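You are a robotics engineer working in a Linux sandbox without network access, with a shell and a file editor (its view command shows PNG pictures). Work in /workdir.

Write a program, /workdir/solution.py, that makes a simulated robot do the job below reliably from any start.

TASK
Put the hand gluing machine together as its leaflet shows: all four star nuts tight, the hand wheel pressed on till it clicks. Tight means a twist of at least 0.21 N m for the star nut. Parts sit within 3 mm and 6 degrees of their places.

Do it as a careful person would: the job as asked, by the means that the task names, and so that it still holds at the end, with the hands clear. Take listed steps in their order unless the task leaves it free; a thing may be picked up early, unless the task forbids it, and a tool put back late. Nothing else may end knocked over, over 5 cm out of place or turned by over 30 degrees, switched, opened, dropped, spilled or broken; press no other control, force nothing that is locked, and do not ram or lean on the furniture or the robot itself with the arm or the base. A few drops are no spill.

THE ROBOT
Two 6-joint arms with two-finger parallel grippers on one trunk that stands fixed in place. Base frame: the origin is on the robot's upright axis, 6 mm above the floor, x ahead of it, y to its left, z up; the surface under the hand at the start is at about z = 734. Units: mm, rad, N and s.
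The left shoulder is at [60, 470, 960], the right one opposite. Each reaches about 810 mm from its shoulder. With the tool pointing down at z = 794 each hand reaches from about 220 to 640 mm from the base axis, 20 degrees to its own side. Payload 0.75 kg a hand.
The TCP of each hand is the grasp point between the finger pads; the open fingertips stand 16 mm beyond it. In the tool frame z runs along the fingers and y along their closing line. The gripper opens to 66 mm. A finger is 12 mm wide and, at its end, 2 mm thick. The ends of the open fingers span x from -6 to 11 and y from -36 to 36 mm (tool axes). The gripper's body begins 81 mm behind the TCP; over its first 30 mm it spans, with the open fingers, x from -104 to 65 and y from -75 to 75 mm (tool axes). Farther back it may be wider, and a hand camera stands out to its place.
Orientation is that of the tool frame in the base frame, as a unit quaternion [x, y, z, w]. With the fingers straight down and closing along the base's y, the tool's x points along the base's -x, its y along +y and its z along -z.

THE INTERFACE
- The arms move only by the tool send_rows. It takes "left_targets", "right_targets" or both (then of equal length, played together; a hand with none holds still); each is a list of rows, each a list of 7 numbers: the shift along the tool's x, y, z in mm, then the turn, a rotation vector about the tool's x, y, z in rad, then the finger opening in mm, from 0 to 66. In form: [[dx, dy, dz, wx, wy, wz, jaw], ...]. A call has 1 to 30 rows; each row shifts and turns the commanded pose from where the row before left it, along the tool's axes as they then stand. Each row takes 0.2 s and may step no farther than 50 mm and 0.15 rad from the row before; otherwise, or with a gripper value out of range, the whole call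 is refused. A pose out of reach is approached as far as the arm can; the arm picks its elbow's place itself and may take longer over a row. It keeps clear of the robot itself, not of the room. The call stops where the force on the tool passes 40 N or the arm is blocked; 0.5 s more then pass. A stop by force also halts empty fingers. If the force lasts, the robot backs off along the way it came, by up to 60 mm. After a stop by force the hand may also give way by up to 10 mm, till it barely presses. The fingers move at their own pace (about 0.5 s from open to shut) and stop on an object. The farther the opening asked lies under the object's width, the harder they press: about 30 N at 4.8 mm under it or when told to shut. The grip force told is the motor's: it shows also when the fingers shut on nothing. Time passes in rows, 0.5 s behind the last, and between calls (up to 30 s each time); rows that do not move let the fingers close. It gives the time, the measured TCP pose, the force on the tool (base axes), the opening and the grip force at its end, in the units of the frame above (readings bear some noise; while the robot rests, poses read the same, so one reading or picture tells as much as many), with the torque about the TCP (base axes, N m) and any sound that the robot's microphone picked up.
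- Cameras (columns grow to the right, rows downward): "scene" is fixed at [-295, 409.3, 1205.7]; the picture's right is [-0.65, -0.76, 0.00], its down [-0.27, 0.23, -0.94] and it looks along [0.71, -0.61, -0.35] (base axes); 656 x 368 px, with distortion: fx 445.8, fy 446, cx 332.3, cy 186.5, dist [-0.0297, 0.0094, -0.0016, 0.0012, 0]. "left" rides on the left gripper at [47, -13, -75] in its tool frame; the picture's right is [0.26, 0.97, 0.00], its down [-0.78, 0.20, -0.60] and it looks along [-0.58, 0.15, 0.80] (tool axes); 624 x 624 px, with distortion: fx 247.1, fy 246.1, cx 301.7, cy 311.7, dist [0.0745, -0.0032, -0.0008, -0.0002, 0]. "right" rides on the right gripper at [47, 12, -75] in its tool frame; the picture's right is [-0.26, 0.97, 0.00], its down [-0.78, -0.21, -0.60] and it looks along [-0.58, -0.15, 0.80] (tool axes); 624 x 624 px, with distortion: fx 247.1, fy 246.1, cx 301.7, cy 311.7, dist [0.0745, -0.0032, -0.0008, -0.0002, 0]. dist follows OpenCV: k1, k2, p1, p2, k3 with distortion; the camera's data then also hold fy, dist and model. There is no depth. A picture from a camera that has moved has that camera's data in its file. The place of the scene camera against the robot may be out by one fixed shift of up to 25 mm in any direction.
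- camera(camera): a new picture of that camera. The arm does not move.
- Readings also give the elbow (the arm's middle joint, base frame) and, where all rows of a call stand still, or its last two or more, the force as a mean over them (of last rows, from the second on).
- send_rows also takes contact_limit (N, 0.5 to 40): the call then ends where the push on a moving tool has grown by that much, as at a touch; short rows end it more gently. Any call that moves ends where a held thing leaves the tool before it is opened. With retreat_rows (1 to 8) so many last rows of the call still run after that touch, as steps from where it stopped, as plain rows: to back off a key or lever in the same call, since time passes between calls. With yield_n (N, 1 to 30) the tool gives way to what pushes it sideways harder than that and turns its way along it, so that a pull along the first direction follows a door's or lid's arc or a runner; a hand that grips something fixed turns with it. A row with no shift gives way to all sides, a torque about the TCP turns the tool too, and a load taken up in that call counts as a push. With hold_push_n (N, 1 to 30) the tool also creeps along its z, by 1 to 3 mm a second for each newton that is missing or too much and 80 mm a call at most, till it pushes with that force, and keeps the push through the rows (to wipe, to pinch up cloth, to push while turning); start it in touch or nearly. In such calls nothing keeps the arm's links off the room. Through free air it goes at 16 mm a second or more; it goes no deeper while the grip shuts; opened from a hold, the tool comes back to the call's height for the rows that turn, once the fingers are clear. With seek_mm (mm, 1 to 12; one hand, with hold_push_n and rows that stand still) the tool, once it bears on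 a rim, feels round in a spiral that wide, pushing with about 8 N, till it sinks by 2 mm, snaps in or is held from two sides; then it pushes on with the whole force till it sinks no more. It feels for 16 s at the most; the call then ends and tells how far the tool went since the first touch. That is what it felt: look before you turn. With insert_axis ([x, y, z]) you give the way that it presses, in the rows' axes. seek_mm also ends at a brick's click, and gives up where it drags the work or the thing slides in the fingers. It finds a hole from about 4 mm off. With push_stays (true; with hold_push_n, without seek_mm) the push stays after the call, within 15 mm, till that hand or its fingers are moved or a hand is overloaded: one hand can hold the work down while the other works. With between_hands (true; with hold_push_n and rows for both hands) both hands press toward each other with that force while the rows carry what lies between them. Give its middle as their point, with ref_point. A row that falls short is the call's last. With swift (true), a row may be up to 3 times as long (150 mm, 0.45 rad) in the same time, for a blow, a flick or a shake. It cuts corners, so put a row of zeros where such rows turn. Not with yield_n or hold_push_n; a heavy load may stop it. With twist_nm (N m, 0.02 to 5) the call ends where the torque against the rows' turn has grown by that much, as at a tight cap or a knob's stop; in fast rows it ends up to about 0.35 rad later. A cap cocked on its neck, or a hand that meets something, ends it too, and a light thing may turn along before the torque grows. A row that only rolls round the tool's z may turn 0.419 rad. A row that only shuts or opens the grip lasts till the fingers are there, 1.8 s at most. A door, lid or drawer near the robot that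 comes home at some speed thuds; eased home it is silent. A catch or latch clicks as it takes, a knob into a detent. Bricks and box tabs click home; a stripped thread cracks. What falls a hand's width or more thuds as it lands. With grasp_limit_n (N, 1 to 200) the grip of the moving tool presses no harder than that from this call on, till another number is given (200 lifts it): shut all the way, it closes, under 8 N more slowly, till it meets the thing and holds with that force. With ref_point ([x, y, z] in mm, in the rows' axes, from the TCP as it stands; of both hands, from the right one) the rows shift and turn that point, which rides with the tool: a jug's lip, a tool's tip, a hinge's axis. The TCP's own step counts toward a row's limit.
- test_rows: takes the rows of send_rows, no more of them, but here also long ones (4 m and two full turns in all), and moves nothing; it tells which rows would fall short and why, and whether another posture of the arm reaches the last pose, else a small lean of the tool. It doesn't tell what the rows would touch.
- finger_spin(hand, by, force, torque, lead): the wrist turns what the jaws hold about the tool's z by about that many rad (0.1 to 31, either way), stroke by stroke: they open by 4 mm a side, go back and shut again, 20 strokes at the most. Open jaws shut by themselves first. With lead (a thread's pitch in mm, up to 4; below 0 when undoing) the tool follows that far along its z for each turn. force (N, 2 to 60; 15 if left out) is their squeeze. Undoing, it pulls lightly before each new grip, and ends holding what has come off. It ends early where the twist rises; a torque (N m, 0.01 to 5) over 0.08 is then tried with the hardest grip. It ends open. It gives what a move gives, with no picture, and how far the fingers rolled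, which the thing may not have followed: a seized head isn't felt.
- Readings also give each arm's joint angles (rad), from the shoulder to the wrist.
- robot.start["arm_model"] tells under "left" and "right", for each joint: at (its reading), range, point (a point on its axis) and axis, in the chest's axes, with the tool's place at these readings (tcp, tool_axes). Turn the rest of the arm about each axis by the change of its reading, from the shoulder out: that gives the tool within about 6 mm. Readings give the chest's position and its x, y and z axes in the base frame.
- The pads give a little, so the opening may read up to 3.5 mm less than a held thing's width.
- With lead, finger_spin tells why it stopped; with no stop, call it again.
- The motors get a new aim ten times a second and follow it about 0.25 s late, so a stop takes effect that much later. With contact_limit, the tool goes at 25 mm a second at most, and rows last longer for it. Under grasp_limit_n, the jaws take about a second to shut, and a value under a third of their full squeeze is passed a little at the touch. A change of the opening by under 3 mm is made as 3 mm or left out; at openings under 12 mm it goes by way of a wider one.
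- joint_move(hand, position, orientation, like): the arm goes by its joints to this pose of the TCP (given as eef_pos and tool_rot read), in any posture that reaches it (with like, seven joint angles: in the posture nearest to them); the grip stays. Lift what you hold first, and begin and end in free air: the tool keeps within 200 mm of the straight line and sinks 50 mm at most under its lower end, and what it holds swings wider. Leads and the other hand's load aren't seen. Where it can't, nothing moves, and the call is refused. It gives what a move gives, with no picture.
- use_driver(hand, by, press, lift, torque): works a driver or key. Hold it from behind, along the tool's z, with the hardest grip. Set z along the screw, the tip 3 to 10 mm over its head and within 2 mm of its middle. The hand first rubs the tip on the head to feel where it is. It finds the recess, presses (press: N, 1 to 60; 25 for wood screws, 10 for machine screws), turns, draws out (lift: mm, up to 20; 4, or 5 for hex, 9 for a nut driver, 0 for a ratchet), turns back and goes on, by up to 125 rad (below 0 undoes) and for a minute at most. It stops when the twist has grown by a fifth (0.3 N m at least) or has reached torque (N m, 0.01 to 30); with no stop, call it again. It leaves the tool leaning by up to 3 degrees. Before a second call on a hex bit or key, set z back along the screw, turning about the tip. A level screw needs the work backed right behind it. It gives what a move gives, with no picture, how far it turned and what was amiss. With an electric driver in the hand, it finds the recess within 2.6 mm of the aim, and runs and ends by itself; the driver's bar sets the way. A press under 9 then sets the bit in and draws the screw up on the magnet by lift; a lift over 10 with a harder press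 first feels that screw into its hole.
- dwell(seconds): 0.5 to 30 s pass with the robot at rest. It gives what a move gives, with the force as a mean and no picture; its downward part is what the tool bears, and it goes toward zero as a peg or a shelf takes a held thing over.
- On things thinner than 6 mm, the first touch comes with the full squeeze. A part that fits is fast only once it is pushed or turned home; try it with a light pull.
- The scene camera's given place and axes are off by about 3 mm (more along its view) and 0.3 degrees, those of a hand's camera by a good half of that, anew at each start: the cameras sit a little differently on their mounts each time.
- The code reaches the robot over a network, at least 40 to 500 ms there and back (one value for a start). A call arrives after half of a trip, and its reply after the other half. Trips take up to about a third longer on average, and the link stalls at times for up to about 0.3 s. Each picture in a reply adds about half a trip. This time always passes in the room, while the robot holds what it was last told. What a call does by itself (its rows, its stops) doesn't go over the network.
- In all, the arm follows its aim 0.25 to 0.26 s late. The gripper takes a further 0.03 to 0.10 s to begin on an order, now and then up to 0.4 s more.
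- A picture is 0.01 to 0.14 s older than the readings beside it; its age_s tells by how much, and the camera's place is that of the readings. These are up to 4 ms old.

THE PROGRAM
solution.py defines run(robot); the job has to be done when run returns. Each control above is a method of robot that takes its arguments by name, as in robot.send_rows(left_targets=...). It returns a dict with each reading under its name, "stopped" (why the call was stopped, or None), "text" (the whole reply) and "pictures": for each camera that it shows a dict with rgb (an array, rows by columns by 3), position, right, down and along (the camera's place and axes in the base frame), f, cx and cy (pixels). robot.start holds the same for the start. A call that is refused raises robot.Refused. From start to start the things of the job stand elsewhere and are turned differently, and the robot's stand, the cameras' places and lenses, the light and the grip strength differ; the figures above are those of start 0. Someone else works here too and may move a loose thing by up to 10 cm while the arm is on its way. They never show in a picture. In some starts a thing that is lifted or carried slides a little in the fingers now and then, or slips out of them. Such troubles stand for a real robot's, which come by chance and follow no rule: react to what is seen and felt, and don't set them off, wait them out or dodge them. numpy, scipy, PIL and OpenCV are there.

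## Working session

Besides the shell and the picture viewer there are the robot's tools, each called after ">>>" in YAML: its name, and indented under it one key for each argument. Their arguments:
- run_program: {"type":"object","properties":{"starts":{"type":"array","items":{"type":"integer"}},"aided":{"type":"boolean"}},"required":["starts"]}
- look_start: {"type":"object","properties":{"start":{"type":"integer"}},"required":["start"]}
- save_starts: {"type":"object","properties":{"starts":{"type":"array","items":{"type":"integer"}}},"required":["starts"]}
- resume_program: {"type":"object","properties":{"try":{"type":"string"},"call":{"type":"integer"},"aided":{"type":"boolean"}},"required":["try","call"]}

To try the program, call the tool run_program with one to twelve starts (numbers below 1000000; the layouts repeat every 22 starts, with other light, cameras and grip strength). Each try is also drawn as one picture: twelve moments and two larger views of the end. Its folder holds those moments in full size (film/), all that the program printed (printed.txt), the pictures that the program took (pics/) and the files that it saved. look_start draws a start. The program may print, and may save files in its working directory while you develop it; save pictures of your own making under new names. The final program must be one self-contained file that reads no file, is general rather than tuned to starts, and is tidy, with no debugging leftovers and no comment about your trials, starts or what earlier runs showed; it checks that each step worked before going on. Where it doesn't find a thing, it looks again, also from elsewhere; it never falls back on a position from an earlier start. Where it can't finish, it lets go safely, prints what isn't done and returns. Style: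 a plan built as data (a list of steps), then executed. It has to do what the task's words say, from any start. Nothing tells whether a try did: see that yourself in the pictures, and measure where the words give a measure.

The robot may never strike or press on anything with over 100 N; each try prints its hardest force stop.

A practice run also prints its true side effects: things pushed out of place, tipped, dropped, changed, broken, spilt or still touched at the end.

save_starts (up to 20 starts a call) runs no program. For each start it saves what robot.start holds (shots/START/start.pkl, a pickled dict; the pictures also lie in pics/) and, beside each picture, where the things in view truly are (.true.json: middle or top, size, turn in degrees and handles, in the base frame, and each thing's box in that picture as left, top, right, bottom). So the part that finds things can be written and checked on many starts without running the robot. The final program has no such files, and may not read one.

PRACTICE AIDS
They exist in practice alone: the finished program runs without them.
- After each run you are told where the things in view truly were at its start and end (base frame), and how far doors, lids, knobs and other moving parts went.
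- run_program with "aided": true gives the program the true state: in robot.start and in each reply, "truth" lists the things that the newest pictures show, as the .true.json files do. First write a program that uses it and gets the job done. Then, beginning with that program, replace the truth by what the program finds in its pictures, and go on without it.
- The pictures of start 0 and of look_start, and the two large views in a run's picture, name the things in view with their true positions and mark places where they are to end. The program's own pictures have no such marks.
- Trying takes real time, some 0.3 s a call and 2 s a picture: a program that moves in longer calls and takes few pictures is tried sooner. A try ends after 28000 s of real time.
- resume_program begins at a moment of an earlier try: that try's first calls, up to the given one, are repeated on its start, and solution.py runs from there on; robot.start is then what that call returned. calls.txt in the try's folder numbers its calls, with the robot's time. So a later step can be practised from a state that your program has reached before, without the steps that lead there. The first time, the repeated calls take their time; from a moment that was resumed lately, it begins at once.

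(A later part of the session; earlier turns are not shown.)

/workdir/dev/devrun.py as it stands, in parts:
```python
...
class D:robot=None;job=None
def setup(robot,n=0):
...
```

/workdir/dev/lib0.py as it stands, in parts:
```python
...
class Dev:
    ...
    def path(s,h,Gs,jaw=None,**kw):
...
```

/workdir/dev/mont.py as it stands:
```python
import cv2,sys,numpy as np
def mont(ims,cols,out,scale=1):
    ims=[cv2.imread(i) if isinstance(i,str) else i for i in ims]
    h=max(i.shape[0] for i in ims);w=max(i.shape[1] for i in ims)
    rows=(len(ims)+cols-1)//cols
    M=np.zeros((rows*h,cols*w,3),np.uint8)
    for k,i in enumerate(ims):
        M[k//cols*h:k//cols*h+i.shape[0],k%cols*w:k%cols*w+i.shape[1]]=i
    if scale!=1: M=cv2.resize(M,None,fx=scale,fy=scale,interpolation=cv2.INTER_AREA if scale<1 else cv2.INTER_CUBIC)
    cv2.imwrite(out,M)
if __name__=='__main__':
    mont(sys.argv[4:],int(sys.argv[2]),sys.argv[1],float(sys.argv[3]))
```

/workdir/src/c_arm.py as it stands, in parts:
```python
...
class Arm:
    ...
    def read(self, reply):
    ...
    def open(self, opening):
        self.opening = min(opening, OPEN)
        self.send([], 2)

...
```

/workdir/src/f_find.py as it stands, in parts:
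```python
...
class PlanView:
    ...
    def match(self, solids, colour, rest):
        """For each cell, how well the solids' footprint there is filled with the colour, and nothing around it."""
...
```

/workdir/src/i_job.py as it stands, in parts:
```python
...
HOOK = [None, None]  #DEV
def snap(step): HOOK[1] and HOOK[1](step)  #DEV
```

```bash
cd /workdir && cat src/i_job.py; cat dev/sub.py dev/t16.py dev/m.py dev/an.py
```

```text
from h_work import *
# ---------------------------------------------------------------- the job

SURVEY = {  # places of the hand, with yaw, pitch and roll in degrees
    "left": [(300, 150, 1030, 135, -45, -15), (450, 250, 1030, 165, -30, 0), (450, 250, 1030, 180, -30, 15),
             (400, 50, 980, -165, -45, -15), (350, 200, 980, -90, -15, 15), (450, -50, 980, -75, 30, 15),
             (400, -50, 980, 105, -30, 0), (300, 200, 980, 0, -15, -30), (450, 300, 1030, 15, 0, -30)],
    "right": [(450, -400, 980, -75, -15, 30), (450, -250, 980, -105, -45, 0), (450, -100, 980, -75, 30, 15),
              (450, -500, 1000, 180, -30, -15), (400, -650, 980, -165, -45, 15), (350, -500, 1030, -135, -45, 15),
              (300, -650, 980, -150, -45, -15), (350, -600, 980, 15, -30, 0), (250, -650, 1030, -15, 30, 30),
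              (400, -650, 980, 105, -15, -30), (450, -150, 980, 120, -15, 0), (400, 0, 980, -150, -45, -15),
              (250, -200, 1030, -165, -45, 15), (300, -300, 980, 135, -30, -30), (300, -500, 980, 90, -45, 0)],
}


class Job:
    """Chooses and makes the moves that the steps need, with whichever arm is better placed."""

    def __init__(self, robot):
        self.workers = {worker.chain: worker for worker in (Worker(robot, name) for name in SURVEY)}
        self.rng = np.random.default_rng(0)
        self.bench = None
        self.steps = list(PLAN)     # those still to be done
        self.worker = None          # the arm that moved last
        self.failed = []            # the moves of this step that went wrong

    def survey(self):
        """Pictures of the whole bench from high above it, by one arm after the other."""
        def go(worker, tool, rest):
            worker.follow(worker.paced(np.linspace(worker.goal, worker.nominal.inverse(tool)[0], 12), 38), rest=rest)

        pictures = []
        for worker, other in itertools.permutations(self.workers.values()):
            go(other, parked(other.chain), 0)
            for view in np.array(SURVEY[worker.name]):
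                go(worker, pose(view[:3], pointing_down(*view[3:] * DEG)), 3)
                pictures.append(worker.picture())
        return pictures

    def prepare(self):
        pictures = self.survey()
        self.bench = Bench(list(self.workers), pictures)
        for worker in self.workers.values():
            worker.bench = self.bench
            worker.read(worker.reply)
        self.bench.take_stock(pictures)

    def call(self, chain):
        """The arm that is to work next, once the other one is out of its way."""
        for other in self.workers.values():
            if other.chain is not chain and norm(difference(other.tool, parked(other.chain))[:3]) > 30:
                self.worker = other
                other.travel(parked(other.chain))
        self.worker = self.workers[chain]
        return self.worker

    def look_at(self, point, count, but=None):
        """So many pictures of a point from different sides, by the arm that is better placed."""
        _, chain, tools = min((viewpoints(self.bench, chain, point, count, self.rng, but) for chain in self.workers),
                              key=operator.itemgetter(0))
        worker, pictures = self.call(chain), []
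        for tool in tools:
            worker.travel(tool)
            if worker.opening < OPEN:
                worker.open(OPEN)
            pictures.append(worker.picture())
        return pictures

    def search(self, thing):
        """Looks for a part round where it was last seen, then all over the bench."""
        spots = grid((300, -600), (600, 301), 225.0, self.bench.table + 20).reshape(-1, 3)
        for spot in [np.r_[thing.middle[:2], self.bench.table + 20], *sorted(spots, key=lambda s: norm(s - thing.middle))]:
            if self.bench.find_again(thing, self.look_at(spot, 5), spot):
                return
        raise Trouble(f"the {thing.kind.name} was not found")

    def needs(self, thing):
        """For each arm, the costs of fitting a part in the next step that takes its kind."""
        step = next(step for step in self.steps if step.kind is thing.kind)
        return {chain: seat_costs(chain, self.bench.terrain(thing), self.bench.frame, step) for chain in self.workers}

    def picks(self, thing):
        """The ways of picking a part up; those like one that has failed cost more."""
        ways = picks_of(self.workers, self.bench.terrain(thing), thing)
        for picks, move in itertools.product(ways, self.failed):
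            if move.chain is picks.chain and move.thing is thing:
                picks.costs += 1.5 * likeness(thing.kind.turns[:, None] @ picks.grasps.tools, move.grasp.tools).max(0)
        return ways

    def staged(self, ways, avoid=None):
        needs = {chain: costs.min((0, 1)) for chain, costs in self.needs(ways[0].thing).items()}
        return staging(self.bench, ways, needs, self.rng, avoid)

    def clearing(self, tool, width, thing):
        """The best move that takes a loose part other than this one from where the hand is to be."""
        hand = hand_shape(min(width + PICK_SPARE, OPEN))
        others = [other for other in self.bench.loose() if other is not thing
                  and hand.distance(apply(inv(tool) @ other.pose, other.kind.shape.cloud)).min() < 4]
        return min((self.staged(self.picks(other), tool[:3, 3]) for other in others), key=COST, default=NO_MOVE)

    def fetching(self, ways):
        """The best move that brings a part to a handier place, or first takes a neighbour out of its way."""
        thing, cost = ways[0].thing, min(map(COST, ways))
        if cost > AWKWARD:
            best = min(picks_of(self.workers, self.bench.bare_terrain(PLAN[:-len(self.steps)]), thing), key=COST)
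            if best.cost + 3 < cost:
                origin, grasp = np.unravel_index(best.costs.argmin(), best.costs.shape)
                move = self.clearing(best.origins[origin] @ best.grasps.tools[grasp], best.grasps.widths[grasp], thing)
                if move.cost < cost + 8:
                    return move
        return self.staged(ways)

    def shut_in(self):
        """The loose parts that would be much harder to get at when their turn has come."""
        def cost(steps):
            return min(map(COST, picks_of(self.workers, self.bench.bare_terrain(steps), thing)))

        for thing in self.bench.loose():
            later = cost(PLAN[:max(n for n, step in enumerate(PLAN) if step.kind is thing.kind)])
            if later > AWKWARD and later > cost(PLAN[:-len(self.steps)]) + 1:
                yield thing

    def choose(self, step):
        """The best next move for a step: one that fits its part, or one that prepares for that."""
        bench = self.bench
        for thing in self.shut_in() if step.shuts_in else ():
            if np.isfinite((move := self.fetching(self.picks(thing))).cost):
                return move
        things = list(filter(bench.on_machine, bench.loose(step.kind))) or bench.loose(step.kind)
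        ways = sorted((self.picks(thing) for thing in things), key=lambda ways: min(map(COST, ways)))
        seats = self.needs(ways[0][0].thing)
        targets = np.array([bench.frame @ pose(step.seat) @ step.kind.turns] * len(step.drops))
        move, drop = min((picks.best_move(seats[picks.chain], targets) for picks in itertools.chain(*ways)
                          if not picks.grasps.rough), key=lambda pair: pair[0].cost)
        move.drop, move.step = step.drops[drop], step
        detour = 2 if step.kind.rolls == 1 else 6
        least = min(map(COST, ways[0])) + min(costs.min() for costs in seats.values())
        if move.cost >= min(least + detour + 1, 2 * AWKWARD):
            other = self.fetching(ways[0])
            if other.cost + detour < move.cost:
                return other
        return move

    def put_away(self, worker):
        """The best move that sets down what an arm holds, as it holds it."""
        thing = worker.load
        thing.pose = worker.tool @ worker.held
        move = self.staged([Picks(worker.chain, thing, worker.hold(), thing.pose[None], np.zeros((1, 1)))])
        if not np.isfinite(move.cost):
            raise Trouble(f"there is no place to set the {thing.kind.name} down")
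        return move

    def check_seat(self, move):
        """Makes sure by pictures, if need be from several sides, that a part sits in its seat."""
        bench, thing, step, pictures = self.bench, move.thing, move.step, []
        shape, slack = thing.kind.shape, np.array([3, 3, 5, 0.05, 0.05, 0.05])
        slack[4:] /= [thing.kind.rolls ** 2, 1]
        for look in (lambda: [self.worker.picture()], lambda: self.look_at(thing.middle, 3, thing)):
            for picture in look():
                picture.place(bench.frame @ inv(self.worker.sighted_frame(picture, bench.frame, step.seat)))
                pictures.append(picture)
            heights = np.arange(0, step.entry + 8, 4) if len(pictures) > 1 else [0]
            place, score = max((fit(shape, shifted(move.target, height * bench.frame[:3, :3] @ step.way), pictures, slack,
                                    move.target, bench.screens(thing)) for height in heights), key=SCORE)
            error = difference(inv(move.target) @ place, np.eye(4))
            error[4:] *= [thing.kind.rolls == 1, thing.kind.folds < 3]
            log("   SEAT", thing.kind.name, mm(error), "%.2f" % score)  #DEV
            show("seat", pictures[-1], [(shape, place)], score)  #DEV
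            if score > thing.kind.proof and (abs(error[:3]) < [2.6, step.play, 2.6]).all() and norm(error[3:]) < 5 * DEG:
                thing.fitted = True
                return
        if score < thing.kind.proof:
            raise Lost(thing, "is not in its seat")
        thing.pose = place
        raise Trouble(f"the {thing.kind.name} does not sit right")

    def make(self, move):
        """Carries a move out, and checks its result."""
        if not np.isfinite(move.cost):
            raise Trouble("no way was found to move the part")
        worker = self.call(move.chain)
        log("MOVE", move.thing.kind.name, move.step and move.step.where, worker.name, "cost %.1f" % move.cost, "drop", move.drop, "rough" * move.grasp.rough, mm(difference(move.grasp.tools, pose(turn=pointing_down(0)))), "t", worker.reply["t"])  #DEV
        self.failed.append(move)
        worker.pick(move)
        if move.step:
            getattr(worker, move.step.action)(move)
            self.check_seat(move)
        else:
            worker.set_down(self.put_away(worker) if move.grasp.rough else move)
        self.failed.pop()

    def recover(self, trouble):
        """Gets back to empty hands and known parts."""
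        lost = self.worker.back_off() or getattr(trouble, "thing", None)
        if self.worker.load:
            self.worker.measure_load(self.worker.picture(), rough=True)
            self.worker.set_down(self.put_away(self.worker))
        if lost:
            self.bench.things = [thing for thing in self.bench.things if thing is not lost]
            self.search(lost)

    def carry_out(self, step):
        """Makes moves till the step's part sits in its seat."""
        self.failed, trouble, troubles = [], None, 0
        for _ in range(30):
            try:
                if trouble:
                    self.recover(trouble)
                    trouble = None
                if not self.bench.loose(step.kind):
                    self.search(Thing(step.kind, self.bench.frame))
                snap(step)  #DEV
                move = self.choose(step)
                self.make(move)
                if move.step:
                    return
            except Trouble as new:
                print(f"{step.kind.name} {step.where}: {new}")
                log("TROUBLE", new)  #DEV
                trouble, troubles = new, troubles + 1
                if troubles > 7:
                    break
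        raise Trouble("too many tries")

    def clear_away(self):
        """Lets go of anything that is still held, and takes both hands away from the work."""
        for worker in sorted(self.workers.values(), key=lambda worker: worker is not self.worker):
            for _ in range(3):
                try:
                    if worker.load:
                        worker.set_down(self.put_away(worker))
                    worker.travel(parked(worker.chain))
                    break
                except Trouble:
                    worker.back_off()


def run(robot):
    job = Job(robot)
    HOOK[0] = job  #DEV
    try:
        job.prepare()
        while job.steps:
            job.carry_out(job.steps[0])
            job.steps.pop(0)
    except (Trouble, robot.Refused) as trouble:
        print("Stopping:", trouble)
    if job.bench:
        job.clear_away()
    for step in job.steps:
        print(f"Not done: {step.kind.name} {step.where}")
    if not job.steps:
        print("The machine is put together.")
HOOK = [None, None]  #DEV
def snap(step): HOOK[1] and HOOK[1](step)  #DEV
def sub(f,a,b,n=1):
    f='/workdir/src/'+f+'.py' if '/' not in f else f
    s=open(f).read();assert s.count(a)>=1,('missing',f,a);assert n==0 or s.count(a)==n,('many',s.count(a),f,a);open(f,'w').write(s.replace(a,b))
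def cut(f,a,b,new):
    f='/workdir/src/'+f+'.py';s=open(f).read();assert s.count(a)==1,(a,s.count(a));i=s.index(a);j=s.index(b,i+1) if b else len(s);open(f,'w').write(s[:i]+new+s[j:])
# dry run of the planner on cached benches
from bench import *
from i_job import *
import i_job
for s in eval(sys.argv[1]):
    ch,P,B=bench(s);t0=time.time();out=[];J=Job.__new__(Job);J.workers={c:h for h,c in ch.items()};J.bench=B;J.rng=np.random.default_rng(0);J.failed=[]
    Q={c:c.inverse(parked(c))[0] for c in ch.values()};tr=0
    for i,st in enumerate(PLAN):
        J.steps=PLAN[i:]
        if not B.loose(st.kind):continue
        nm=lambda k:k.name.split()[-1][:3];o=nm(st.kind)+':'
        for _ in range(8):
            m=J.choose(st);fin=m.step;k=m.thing.kind
            if not np.isfinite(m.cost):o+='X';break
            o+=('('+nm(k)+')')*(k is not st.kind)+'%.0f%s'%(m.cost,J.workers[m.chain][0])+('v%d'%m.drop if m.drop and k not in(BLOCK,PAD) else '')+'~'*m.grasp.rough;g=m.grasp.tools;w=m.grasp.widths;c=m.chain;t=time.time()
            if m.grasp.rough and len(sys.argv)>2:print('   rough',nm(k),'w',w,'hc %.1f'%m.grasp.handicaps,'line',g[:3,1],'z',g[:3,2],'mid',apply(inv(g),k.shape.middle),'room',B.terrain(m.thing).arm_clearance(c,c.inverse((m.origin@g)[None])[0],hand_points(min(w+11,66))))
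            try:
                pts=hand_points(min(w+14,69));q=c.inverse(shifted(m.origin@g,40*Z))[0];route(c,B.terrain(),Q[c],q,pts)
                pts=np.vstack([hand_points(w+3),apply(inv(g),thinned(k.shape.cloud,8))]);q2=c.inverse(shifted(m.target@g,B.frame[:3,:3]@(np.array(st.way)*st.start+st.aside*X) if fin else 35*Z))[0];route(c,B.terrain(m.thing),q,q2,pts);Q[c]=q2
            except Trouble:
                o+='!route';f=sys.exc_info()[2].tb_next.tb_frame.f_locals
                if len(sys.argv)>2:print(k.name,f['start'],f['goal'],[[int(x[1]) for x in f['ladder'](f[k])] for k in('start','goal')],[f['margin'](f[k][None]) for k in('start','goal')],folded(c,np.array([f['start'],f['goal']])))
            tr+=time.time()-t;m.thing.pose=m.target
            if fin:m.thing.fitted=True;break
            o+='>'
        if m.cost>4.5 or '>' in o or '!' in o:out.append(o)
    print(s,'%.0fs(%.0f)'%(time.time()-t0,tr),' '.join(out),flush=True)
import sys,glob,cv2
from mont import mont
d=glob.glob(f'/workdir/runs/{int(sys.argv[1]):03d}_*start{sys.argv[2]}')[0];pat=sys.argv[3] if len(sys.argv)>3 else '';a,b=(int(sys.argv[4]),int(sys.argv[5])) if len(sys.argv)>5 else(0,99999)
F=[f for f in sorted(glob.glob(d+'/dbg/*.jpg')) if any(p in f.split('/')[-1] for p in pat.split(',')) and a<=int(f.split('/')[-1][:4])<=b][:24]
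mont([cv2.imread(f) if len(F)<=12 else cv2.resize(cv2.imread(f),(320,320),interpolation=cv2.INTER_AREA) for f in F],min(len(F),4) if len(F)<=12 else 6,'/tmp/a.png')
from devrun import *
from view import *
def recs(run,start='*'):
    f=open(rundir(run,start)+'/rec.pkl','rb');out={}
    while True:
        try: r=pickle.load(f);out[r[3]]=r[:3]
        except Exception: return out
def job(run,start,n):
    ns=sorted(int(os.path.basename(f)[:-4]) for f in glob.glob(rundir(run,start)+'/snap/*'));m=max([x for x in ns if x<=n] or ns[:1])
    J=load(rundir(run,start)+'/snap/%d.pkl'%m)[0];J.bench.kept=None,None;J.w={w.name:w for w in J.workers.values()};return J
def nearest(J,w,reply,k=3):
    w.read(reply);B=J.bench;out=[]
    for i,s in enumerate(finger_solids(w.width)+BODY):
        P=surface([s],2.5)
        for j,(sh,pl) in enumerate(B.screens()+B.holders):
            L=apply(inv(pl)@w.tool,P);d=sh.distance(L);out.append((d.min(),i,j,P[d.argmin()],L[d.argmin()]))
    for o in sorted(out,key=lambda o:o[0])[:k]:print('d %.1f hand solid %d obstacle %d'%o[:3],'tool pt',o[3],'obst pt',o[4])
def inframe(run,start,ns,J):
    "pictures whose poses are given in the machine frame's axes"
    P=[]
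    for n in ns:
        p=getpic(run,start,n,J);F,sc=fit(FRAME,J.bench.frame,[p],np.array([3,3,3,.005,.005,.005]),screens=J.bench.screens()[1:])
        p.pose=inv(F)@p.pose;p.tool=inv(F)@p.tool;p.eye=p.pose[:3,3];P.append(p)
    return P
```

```bash
cd /workdir && cat > dev/stub.py <<'E'
import sys; sys.path[:0]=['/workdir/dev']
from devrun import *
import i_job
def run(robot):
    def hook(step):
        D.job=i_job.HOOK[0];snap(step)
    i_job.HOOK[1]=hook
    i_job.run(setup(robot))
E
cp dev/stub.py solution.py
cat > dev/build.py <<'E'
import glob,re,sys
out=[]
for f in sorted(glob.glob('/workdir/src/[a-i]_*.py')):
    L=[l for l in open(f).read().split('\n') if not l.rstrip().endswith('#DEV') and not re.match(r'from [a-i]_\w+ import \*',l)]
    out.append('\n'.join(L).strip('\n'))
s=re.sub(r'\n{4,}','\n\n\n','\n\n\n'.join(out))+'\n'
open(sys.argv[1] if len(sys.argv)>1 else '/workdir/solution.py','w').write(s);print(len(s.split('\n')),'lines')
E
python dev/build.py /tmp/sol.py && cd /tmp && python -c "import sol" && grep -n "log(\|show(\|DEV\|snap(" /tmp/sol.py
```

```text
1936 lines
822:    tones = np.log(rgb.astype(np.float32) + 8)
```

>>> run_program:
  starts: [0,2]
  aided: true

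```text
start 0: the program ran to its end; ended at 1966 s after 1098 calls; force stops 0; side effects: none; picture: runs/021_start0/film.png
truly, at the start (base frame, mm): small glue trough middle [253.0, -154.0, 752.0], turned -89.0 degrees; steel glue roller middle [471.0, -359.0, 761.0], turned 100.0 degrees; rubber top roller middle [470.0, -432.0, 761.0], turned 100.0 degrees; bearing block middle [394.0, -8.0, 755.0], turned -94.0 degrees; bearing block middle [572.0, -104.0, 755.0], turned -90.0 degrees; pressure pad middle [334.0, -38.0, 748.0], turned -22.0 degrees; rubber spring middle [456.0, 169.0, 742.0], turned 130.0 degrees; bridge bar middle [565.0, 107.0, 739.0], turned 112.0 degrees; bearing block middle [514.0, -41.0, 755.0], turned -104.0 degrees; bearing block middle [459.0, -65.0, 755.0], turned -93.0 degrees; pressure pad middle [389.0, -80.0, 748.0], turned -114.0 degrees; rubber spring middle [309.0, 57.0, 742.0], turned 25.0 degrees; bridge bar middle [336.0, 192.0, 739.0], turned 73.0 degrees; feed plate middle [385.0, 108.0, 755.0], turned -5.0 degrees; stripper comb middle [399.0, -542.0, 755.0], turned -29.0 degrees; star nut middle [330.0, -99.0, 743.0], turned 52.0 degrees
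truly, at the end (base frame, mm): small glue trough middle [425.0, -213.0, 764.0], turned 86.0 degrees; steel glue roller middle [423.0, -228.0, 793.0], turned 175.0 degrees; rubber top roller middle [425.0, -214.0, 834.0], turned -4.0 degrees; bearing block middle [431.0, -130.0, 781.0], turned 86.0 degrees; bearing block middle [418.0, -298.0, 781.0], turned -95.0 degrees; pressure pad middle [431.0, -129.0, 855.0], turned -94.0 degrees; rubber spring middle [418.0, -296.0, 868.0], turned 130.0 degrees; bridge bar middle [419.0, -297.0, 881.0], turned -95.0 degrees; bearing block middle [432.0, -129.0, 821.0], turned -94.0 degrees; bearing block middle [418.0, -297.0, 821.0], turned 86.0 degrees; pressure pad middle [418.0, -297.0, 855.0], turned -94.0 degrees; rubber spring middle [430.0, -129.0, 868.0], turned -40.0 degrees; bridge bar middle [432.0, -130.0, 881.0], turned -95.0 degrees; feed plate middle [385.0, 108.0, 755.0], turned -5.0 degrees; stripper comb middle [399.0, -542.0, 755.0], turned -29.0 degrees; star nut middle [477.0, -418.0, 747.0], turned 69.0 degrees
rubber spring on the right pad: the rubber spring is not where it was
star nut tight on the front left stud: the star nut is not in its seat
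star nut tight on the front left stud: the star nut was not found
star nut tight on the front left stud: the star nut stuck on its way in
star nut tight on the front left stud: the star nut stuck on its way in
star nut tight on the front left stud: the star nut stuck on its way in
star nut tight on the front left stud: the star nut stuck on its way in
star nut tight on the front left stud: the star nut is not where it was
star nut tight on the front left stud: the star nut stuck on its way in
Stopping: too many tries
Not done: star nut tight on the front left stud
Not done: star nut tight on the rear right stud
Not done: star nut tight on the front right stud
Not done: stripper comb on the rear pins
Not done: feed plate on the front pins
Not done: hand wheel clicked onto the shaft

start 2: the program ran to its end; ended at 1836 s after 1004 calls; force stops 0; side effects: none; picture: runs/021_start2/film.png
truly, at the start (base frame, mm): small glue trough middle [271.0, -253.0, 756.0], turned -100.0 degrees; steel glue roller middle [486.0, -395.0, 765.0], turned 94.0 degrees; rubber top roller middle [478.0, -467.0, 765.0], turned 94.0 degrees; bearing block middle [437.0, -115.0, 758.0], turned -88.0 degrees; bearing block middle [574.0, -135.0, 758.0], turned -112.0 degrees; pressure pad middle [358.0, 95.0, 752.0], turned 119.0 degrees; rubber spring middle [485.0, -86.0, 746.0], turned 158.0 degrees; bridge bar middle [541.0, 2.0, 743.0], turned 117.0 degrees; bearing block middle [557.0, -83.0, 758.0], turned -81.0 degrees; bearing block middle [444.0, -5.0, 758.0], turned -75.0 degrees; pressure pad middle [373.0, -118.0, 752.0], turned 156.0 degrees; rubber spring middle [578.0, -313.0, 746.0], turned -14.0 degrees; bridge bar middle [548.0, 123.0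, 743.0], turned 134.0 degrees; feed plate middle [303.0, -3.0, 759.0], turned -1.0 degrees; stripper comb middle [505.0, -591.0, 759.0], turned -6.0 degrees; star nut middle [523.0, -277.0, 747.0], turned 55.0 degrees
truly, at the end (base frame, mm): small glue trough middle [428.0, -253.0, 768.0], turned 91.0 degrees; steel glue roller middle [429.0, -264.0, 797.0], turned -179.0 degrees; rubber top roller middle [428.0, -252.0, 838.0], turned 1.0 degrees; bearing block middle [429.0, -337.0, 825.0], turned -89.0 degrees; bearing block middle [427.0, -169.0, 825.0], turned 91.0 degrees; pressure pad middle [429.0, -337.0, 859.0], turned 91.0 degrees; rubber spring middle [428.0, -337.0, 871.0], turned -136.0 degrees; bridge bar middle [428.0, -170.0, 885.0], turned 90.0 degrees; bearing block middle [429.0, -337.0, 784.0], turned 91.0 degrees; bearing block middle [427.0, -169.0, 784.0], turned 91.0 degrees; pressure pad middle [427.0, -169.0, 859.0], turned -89.0 degrees; rubber spring middle [426.0, -169.0, 871.0], turned -74.0 degrees; bridge bar middle [430.0, -337.0, 885.0], turned -89.0 degrees; feed plate middle [379.0, -253.0, 820.0], turned -90.0 degrees; stripper comb middle [477.0, -252.0, 820.0], turned 90.0 degrees; star nut middle [400.0, -337.0, 899.0], turned 142.0 degrees
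trough between its locators: the trough does not sit right
The machine is put together.
```

View /workdir/runs/021_start2/film.png

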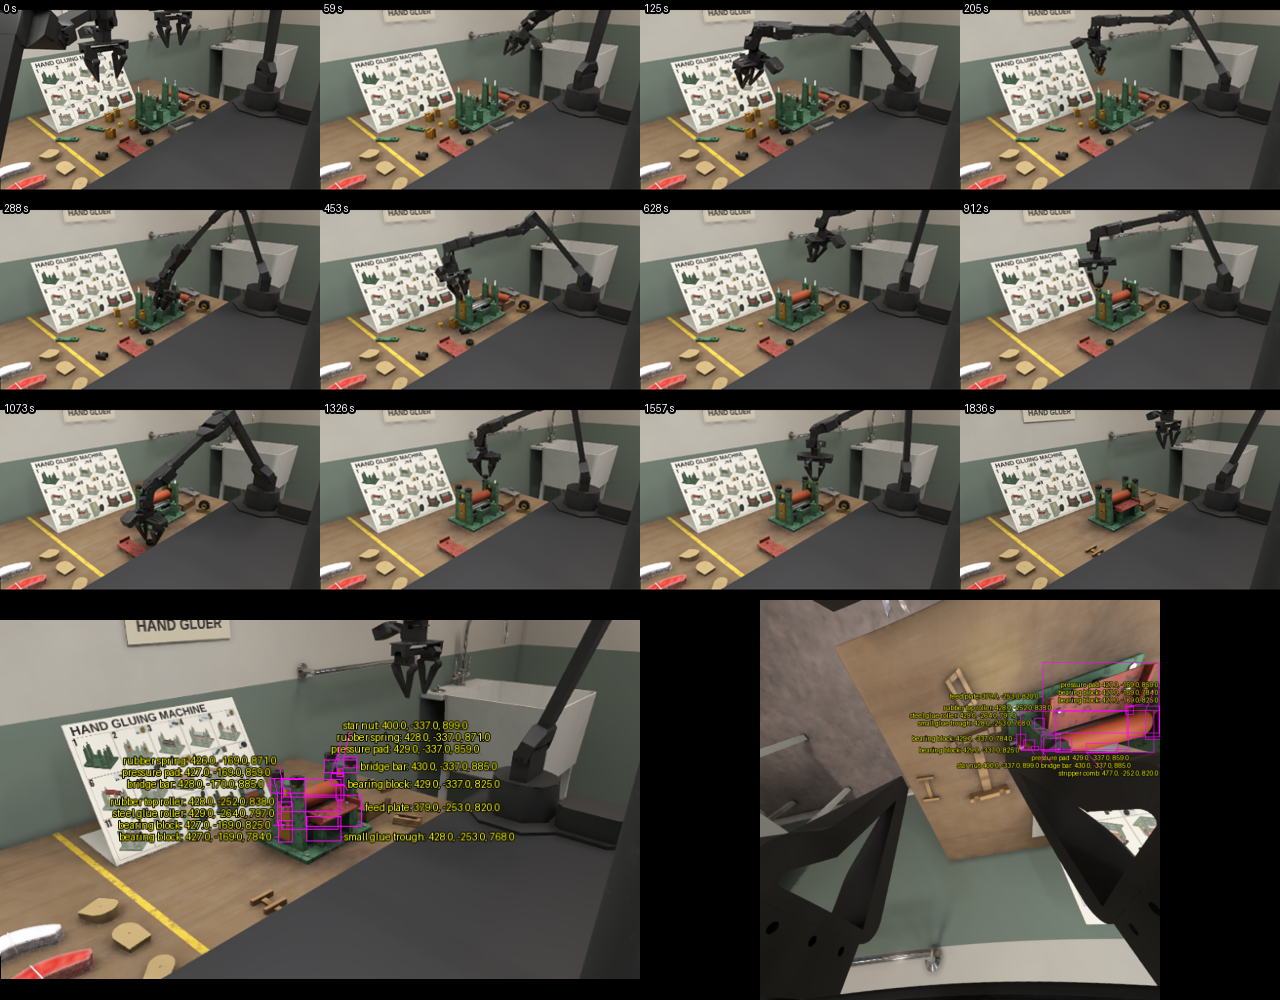

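```bash
cd /workdir/runs; grep -E "MOVE|SEAT|TROUBLE|STOP|WIDE" 021_start0/log.txt | cut -c1-150
```

```text
  51 MOVE bearing block low in the left slot right cost 2.0 drop 50.0  [ 4.9  0.  30.8  0.  10.   0. ] t 98.8
  77    SEAT bearing block [ 0.1 -1.  -0.5 -0.7  0.1  0.8] 0.77
  77 MOVE bearing block low in the right slot right cost 4.0 drop 60.0  [  0.4   0.   32.2   0.  -20.    0. ] t 153.5
 107    SEAT bearing block [ 0.6 -1.4 -0.7 -1.9  0.7 -0.3] 0.65
 107 MOVE trough between its locators right cost 3.0 drop 0.0  [ 28.5  20.4  39.2  15.7 -15.7  89. ] t 189.2
 135    SEAT trough [-0.2  0.   0.9 -0.9  0.1  0.1] 0.77
 135 MOVE steel roller in the lower blocks right cost 4.3 drop 0.0  [  0.   -6.2  13.4  -7.9  -7.9 -89.8] t 230.9
 144    WIDE 0.63 0.63
 157    SEAT steel roller [-0.2 -0.5  0.6 -0.3  0.  -0.1] 0.80
 157 MOVE bearing block high in the left slot right cost 4.7 drop 6.666666666666667  [  -7.7    0.    34.    31.3   -0.  -177.3] t 267.3
 199    SEAT bearing block [ 0.6  0.4 -0.4  0.1 -0.4 -0. ] 0.70
 200 MOVE bearing block None left cost 4.8 drop 0  [  0.    2.8  30.8 -31.3 -31.3 -86. ] t 41.1
 224 MOVE bearing block high in the right slot right cost 1.4 drop 6.666666666666667  [ 4.9  0.  30.8  0.  10.   0. ] t 330.4
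 251    SEAT bearing block [-0.8  0.6  0.5  0.2  0.9  0.3] 0.72
 251 MOVE rubber roller in the upper blocks right cost 0.4 drop 0.0  [  0.   -3.5   8.5  -0.   -0.  -90. ] t 407.9
 277    SEAT rubber roller [ 0.1 -0.9  0.  -0.1  0.  -0.1] 0.83
 277 MOVE pressure pad in the left slot right cost 2.7 drop 14.0  [ 3.5  0.  24.   0.   0.   0. ] t 443.5
 293    WIDE 0.73 0.73
 305    SEAT pressure pad [-0.2 -0.  -0.5 -0.2  0.2  0.3] 0.72
 305 MOVE pressure pad in the right slot right cost 5.6 drop 14.0  [-10.2   0.   26.4   0.  -20.    0. ] t 480.8
 330    SEAT pressure pad [-0.5 -0.1  0.7 -1.7 -0.1 -0. ] 0.70
 330 MOVE rubber spring on the left pad right cost 2.0 drop 0.0  [  0.   -1.2  25.4  -7.9  -7.9 -89.8] t 511.3
 354    SEAT rubber spring [ 0.8  2.2  1.9 -0.4 -0.1  0. ] 0.84
 355 MOVE rubber spring None left cost 1.8 drop 0  [ 0.   2.  21.   7.9 -7.9 89.8] t 361.7
 378 MOVE rubber spring on the right pad right cost 1.3 drop 0.0  [  0.   -3.5  25.   -0.   -0.  -90. ] t 547.1
 381 TROUBLE the rubber spring is not where it was
 396 MOVE rubber spring on the right pad right cost 3.2 drop 0.0  [  0.   -5.4  22.2   7.9   7.9 -89.8] t 596.8
 417    SEAT rubber spring [ 1.2  0.8  3.  -1.7  0.2  0. ] 0.86
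 424    SEAT rubber spring [ 0.8  0.6  0.5 -0.4  0.3 -0. ] 0.81
 425 MOVE bridge bar None left cost 2.3 drop 0  [ -3.5   0.   19.    0.    0.  180. ] t 625.0
 447 MOVE bridge bar on the left studs right cost 1.5 drop 0.0  [ 3.5  0.  17.5  0.   0.   0. ] t 676.3
 471    SEAT bridge bar [ 0.3 -0.4  1.   0.3 -0.2 -0.1] 0.82
 472 MOVE bridge bar None left cost 3.6 drop 0  [17.1  0.  17.1  0.  20.   0. ] t 710.8
 495 MOVE bridge bar on the right studs right cost 1.5 drop 0.0  [ 3.5  0.  17.5  0.   0.   0. ] t 744.5
 525    SEAT bridge bar [ 0.6 -0.1  0.8  0.4  0.6 -0.6] 0.75
 525 MOVE star nut tight on the rear left stud right cost 1.1 drop 0.0  [ 0.  0. 25.  0.  0. 90.] t 821.0
 597    STOP stopped in row 29 (right hand): the torque grew by the amount asked; the commanded pose is now the measured one [0.5, 1.1, 0.8] 28.1 [ 46
 608    SEAT star nut [-0.2 -0.3 -0.1 -0.8  0.3 -0. ] 0.64
 608 MOVE star nut tight on the front left stud right cost 1.1 drop 0.0  [ 0.  0. 25.  0.  0. 90.] t 1013.2
 622    WIDE 0.76 0.78
 678    STOP stopped in row 4 (right hand): the torque grew by the amount asked; the commanded pose is now the measured one [1.0, 1.7, -0.6] 28.1 [ 40
 688    SEAT star nut [ 0.1  0.9  3.  -0.3 -1.   0. ] 0.39
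 698    SEAT star nut [-0.4 -0.3 -0.2 -0.   1.1  0. ] 0.40
 698 TROUBLE the star nut is not in its seat
 843 TROUBLE the star nut was not found
 844 MOVE star nut tight on the front left stud right cost 1.6 drop 0.0  [  0.   -3.8  24.3  15.7  15.7 -89. ] t 1571.8
 860    WIDE 0.73 0.75
 870 TROUBLE the star nut stuck on its way in
 872    WIDE 0.77 0.79
 881 MOVE star nut tight on the front left stud right cost 1.6 drop 0.0  [ 0.  0. 25.  0.  0. 90.] t 1623.4
 913 TROUBLE the star nut stuck on its way in
 915    WIDE 0.76 0.79
 925 MOVE star nut tight on the front left stud right cost 1.6 drop 0.0  [ 0.   1.9 24.8 -7.9  7.9 89.8] t 1678.2
 955 TROUBLE the star nut stuck on its way in
 957    WIDE 0.83 0.83
 966 MOVE star nut tight on the front left stud right cost 2.2 drop 0.0  [  0.   -3.8  24.3  15.7  15.7 -89. ] t 1730.7
 980    WIDE 0.76 0.79
 995 TROUBLE the star nut stuck on its way in
 997    WIDE 0.79 0.82
1008 TROUBLE the star nut is not where it was
1061 MOVE star nut tight on the front left stud right cost 2.9 drop 0.0  [  0.    2.9  22.  -15.7 -15.7 -89. ] t 1903.7
1087 TROUBLE the star nut stuck on its way in
```

```bash
cd /workdir/dev && rm -f /tmp/a.png; python m.py 21 0 seat,measure 375 700 ; cd ../runs; sed -n '/^ 608 MOVE/,/^ 698 TROUBLE/p' 021_start0/log.txt | grep -E "turn|tighten|insert|sweep|hand|frame" | cut -c1-130; grep -E "SEAT|TROUBLE|STOP|press" 021_start2/log.txt | cut -c1-110
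```

```text
 619    in hand [0.3 0.1 0.4 0.  0.1 0.1] 0.90
 622    in hand [-0.  -0.   0.4 -0.1  0.3  0.1] 0.76
 622    frame [ 0.  -0.5 -0.8  0.1 -0.   0.1] 0.75
 626    in hand [ 0.1  0.1 -0.1 -0.2  0.2  0. ] 0.80
 626    frame [-0.3  0.1  0.6 -0.  -0.1 -0. ] 0.75
 627     insert aim 10.2 at 9.7 [ 0.1 -0.4  9.7 -0.3  0.1 -0. ]
 627    sweep 9 16
 628    turn done 3.4 h 6.6 [0.02, -0.09, 0.06] 28.7
 635    turn done 8.5 h 6.1 [0.09, 0.0, 0.05] 29.3
 643    turn done 13.7 h 6.3 [0.11, -0.21, 0.03] 29.1
 650    turn done 18.8 h 5.2 [0.05, -0.27, 0.07] 27.9
 657    turn done 24.0 h 4.4 [0.08, -0.21, 0.05] 27.9
 664    turn done 29.2 h 2.5 [0.12, -0.19, 0.08] 27.9
 671    turn done 34.3 h 3.2 [0.1, 0.0, 0.06] 27.9
 678    STOP stopped in row 4 (right hand): the torque grew by the amount asked; the commanded pose is now the measured one [1.0, 
 680    tighten 0.04 twist 0.39 lag 35 h 0.1
 681    tighten 0.07 twist 0.42 lag 44 h 0.1
 682    tighten 0.11 twist 0.44 lag 47 h 0.1
 683    tighten 0.14 twist 0.51 lag 46 h 0.1
 684    tighten 0.18 twist 0.49 lag 50 h 0.1
 688    frame [ 0.4 -0.4 -1.  -0.3 -0.1  0. ] 0.73
 698    frame [ 0.1 -0.  -0.1 -0.1 -0.  -0. ] 0.77
 698    frame [ 0.9 -0.1 -0.1  0.2  0.   0. ] 0.76
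 698    frame [ 0.7 -0.4 -1.4 -0.2  0.3 -0.1] 0.69
  51 guess pressure pad [358.7  96.2 751.9] [ 0. -0.  1.] 0.77
  51 guess pressure pad [ 375.  -117.4  752.3] [-0.  0.  1.] 0.76
  86    SEAT bearing block [ 0.  -0.1 -0.7 -0.7 -0.2  0.1] 0.88
 131    SEAT bearing block [ 0.2 -0.5 -0.8 -0.8 -0.1 -0.6] 0.82
 167    SEAT trough [ 0.4  2.2 -0.3  0.4 -0.7  0.1] 0.75
 178    SEAT trough [ 0.7  2.7  0.3  0.   0.7 -0. ] 0.76
 178 TROUBLE the trough does not sit right
 204    SEAT trough [ 0.2 -0.   0.2  0.7 -1.8 -0.2] 0.90
 232    SEAT steel roller [ 0.9  0.2  0.8 -0.2  0.  -0. ] 0.76
 270    SEAT bearing block [ 0.5 -0.9 -0.4 -0.8  0.  -0.1] 0.85
 325    SEAT bearing block [ 0.9  0.5  0.1 -0.1 -0.3 -0.1] 0.71
 354    SEAT rubber roller [-0.1  1.1  0.2  0.1 -0.   0.1] 0.89
 354 MOVE pressure pad in the left slot right cost 3.5 drop 14.0  [ -16.1    0.    22.1   31.3   -0.  -177.3] 
 357    measure pressure pad [ 0.7 -0.  -3.  -0.2 -0.5 -0. ] 0.81
 359    measure pressure pad [ 0.  -0.  -0.9 -0.2 -0.2  0. ] 0.85
 381    SEAT pressure pad [ 0.2 -0.4 -0.3 -2.  -0.   0.1] 0.85
 381 MOVE pressure pad in the right slot right cost 3.6 drop 14.0  [ -16.1    0.    22.1   31.3   -0.  -177.3]
 384    measure pressure pad [-0.5 -0.4 -2.3  0.2  0.1 -0.3] 0.81
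 386    measure pressure pad [-0.2  0.4 -0.7  0.4  0.1  0.1] 0.82
 413    SEAT pressure pad [ 0.3  0.9 -2.5  0.3 -0.1 -0.4] 0.87
 435    SEAT rubber spring [ 0.6  1.1  2.  -0.7 -0.1 -0. ] 0.88
 460    SEAT rubber spring [ 0.3  1.4  1.7 -0.7  0.3 -0. ] 0.89
 489    SEAT bridge bar [-0.7 -0.9  2.5  1.  -1.  -0.2] 0.77
 551    SEAT bridge bar [ 1.  -0.6  0.5 -0.7 -0.3  0.2] 0.84
 630    STOP stopped in row 20 (right hand): the torque grew by the amount asked; the commanded pose is now th
 642    SEAT star nut [ 0.1  0.   0.3 -0.1  0.3 -0. ] 0.85
 720    STOP stopped in row 30 (right hand): the torque grew by the amount asked; the commanded pose is now th
 732    SEAT star nut [ 0.5  0.7  0.5  2.3 -1.5 -0. ] 0.74
 811    STOP stopped in row 14 (right hand): the torque grew by the amount asked; the commanded pose is now th
 824    SEAT star nut [-0.4  0.2  0.8 -0.3  0.7 -0. ] 0.80
 907    STOP stopped in row 13 (right hand): the torque grew by the amount asked; the commanded pose is now th
 921    SEAT star nut [-0.4  0.2  1.2 -0.1  0.9 -0. ] 0.77
 943    SEAT stripper comb [ 0.6  0.1  1.4 -0.3 -0.9 -0.1] 0.83
 971    SEAT feed plate [ 0.2  0.7  0.5  0.2 -0.3 -0.2] 0.91
 995    press 8 h 0.0 [-5.0, -8.4, 0.4] 
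 996    press 11 h -0.1 [-6.0, -12.2, 1.2] 
 997    press 14 h -0.1 [-7.1, -16.5, 3.5] 
 998    press 17 h -1.0 [-11.3, -19.6, 10.5] snap
1002    SEAT hand wheel [ 0.5  0.9 -0.  -0.2 -0.  -0.1] 0.70
```

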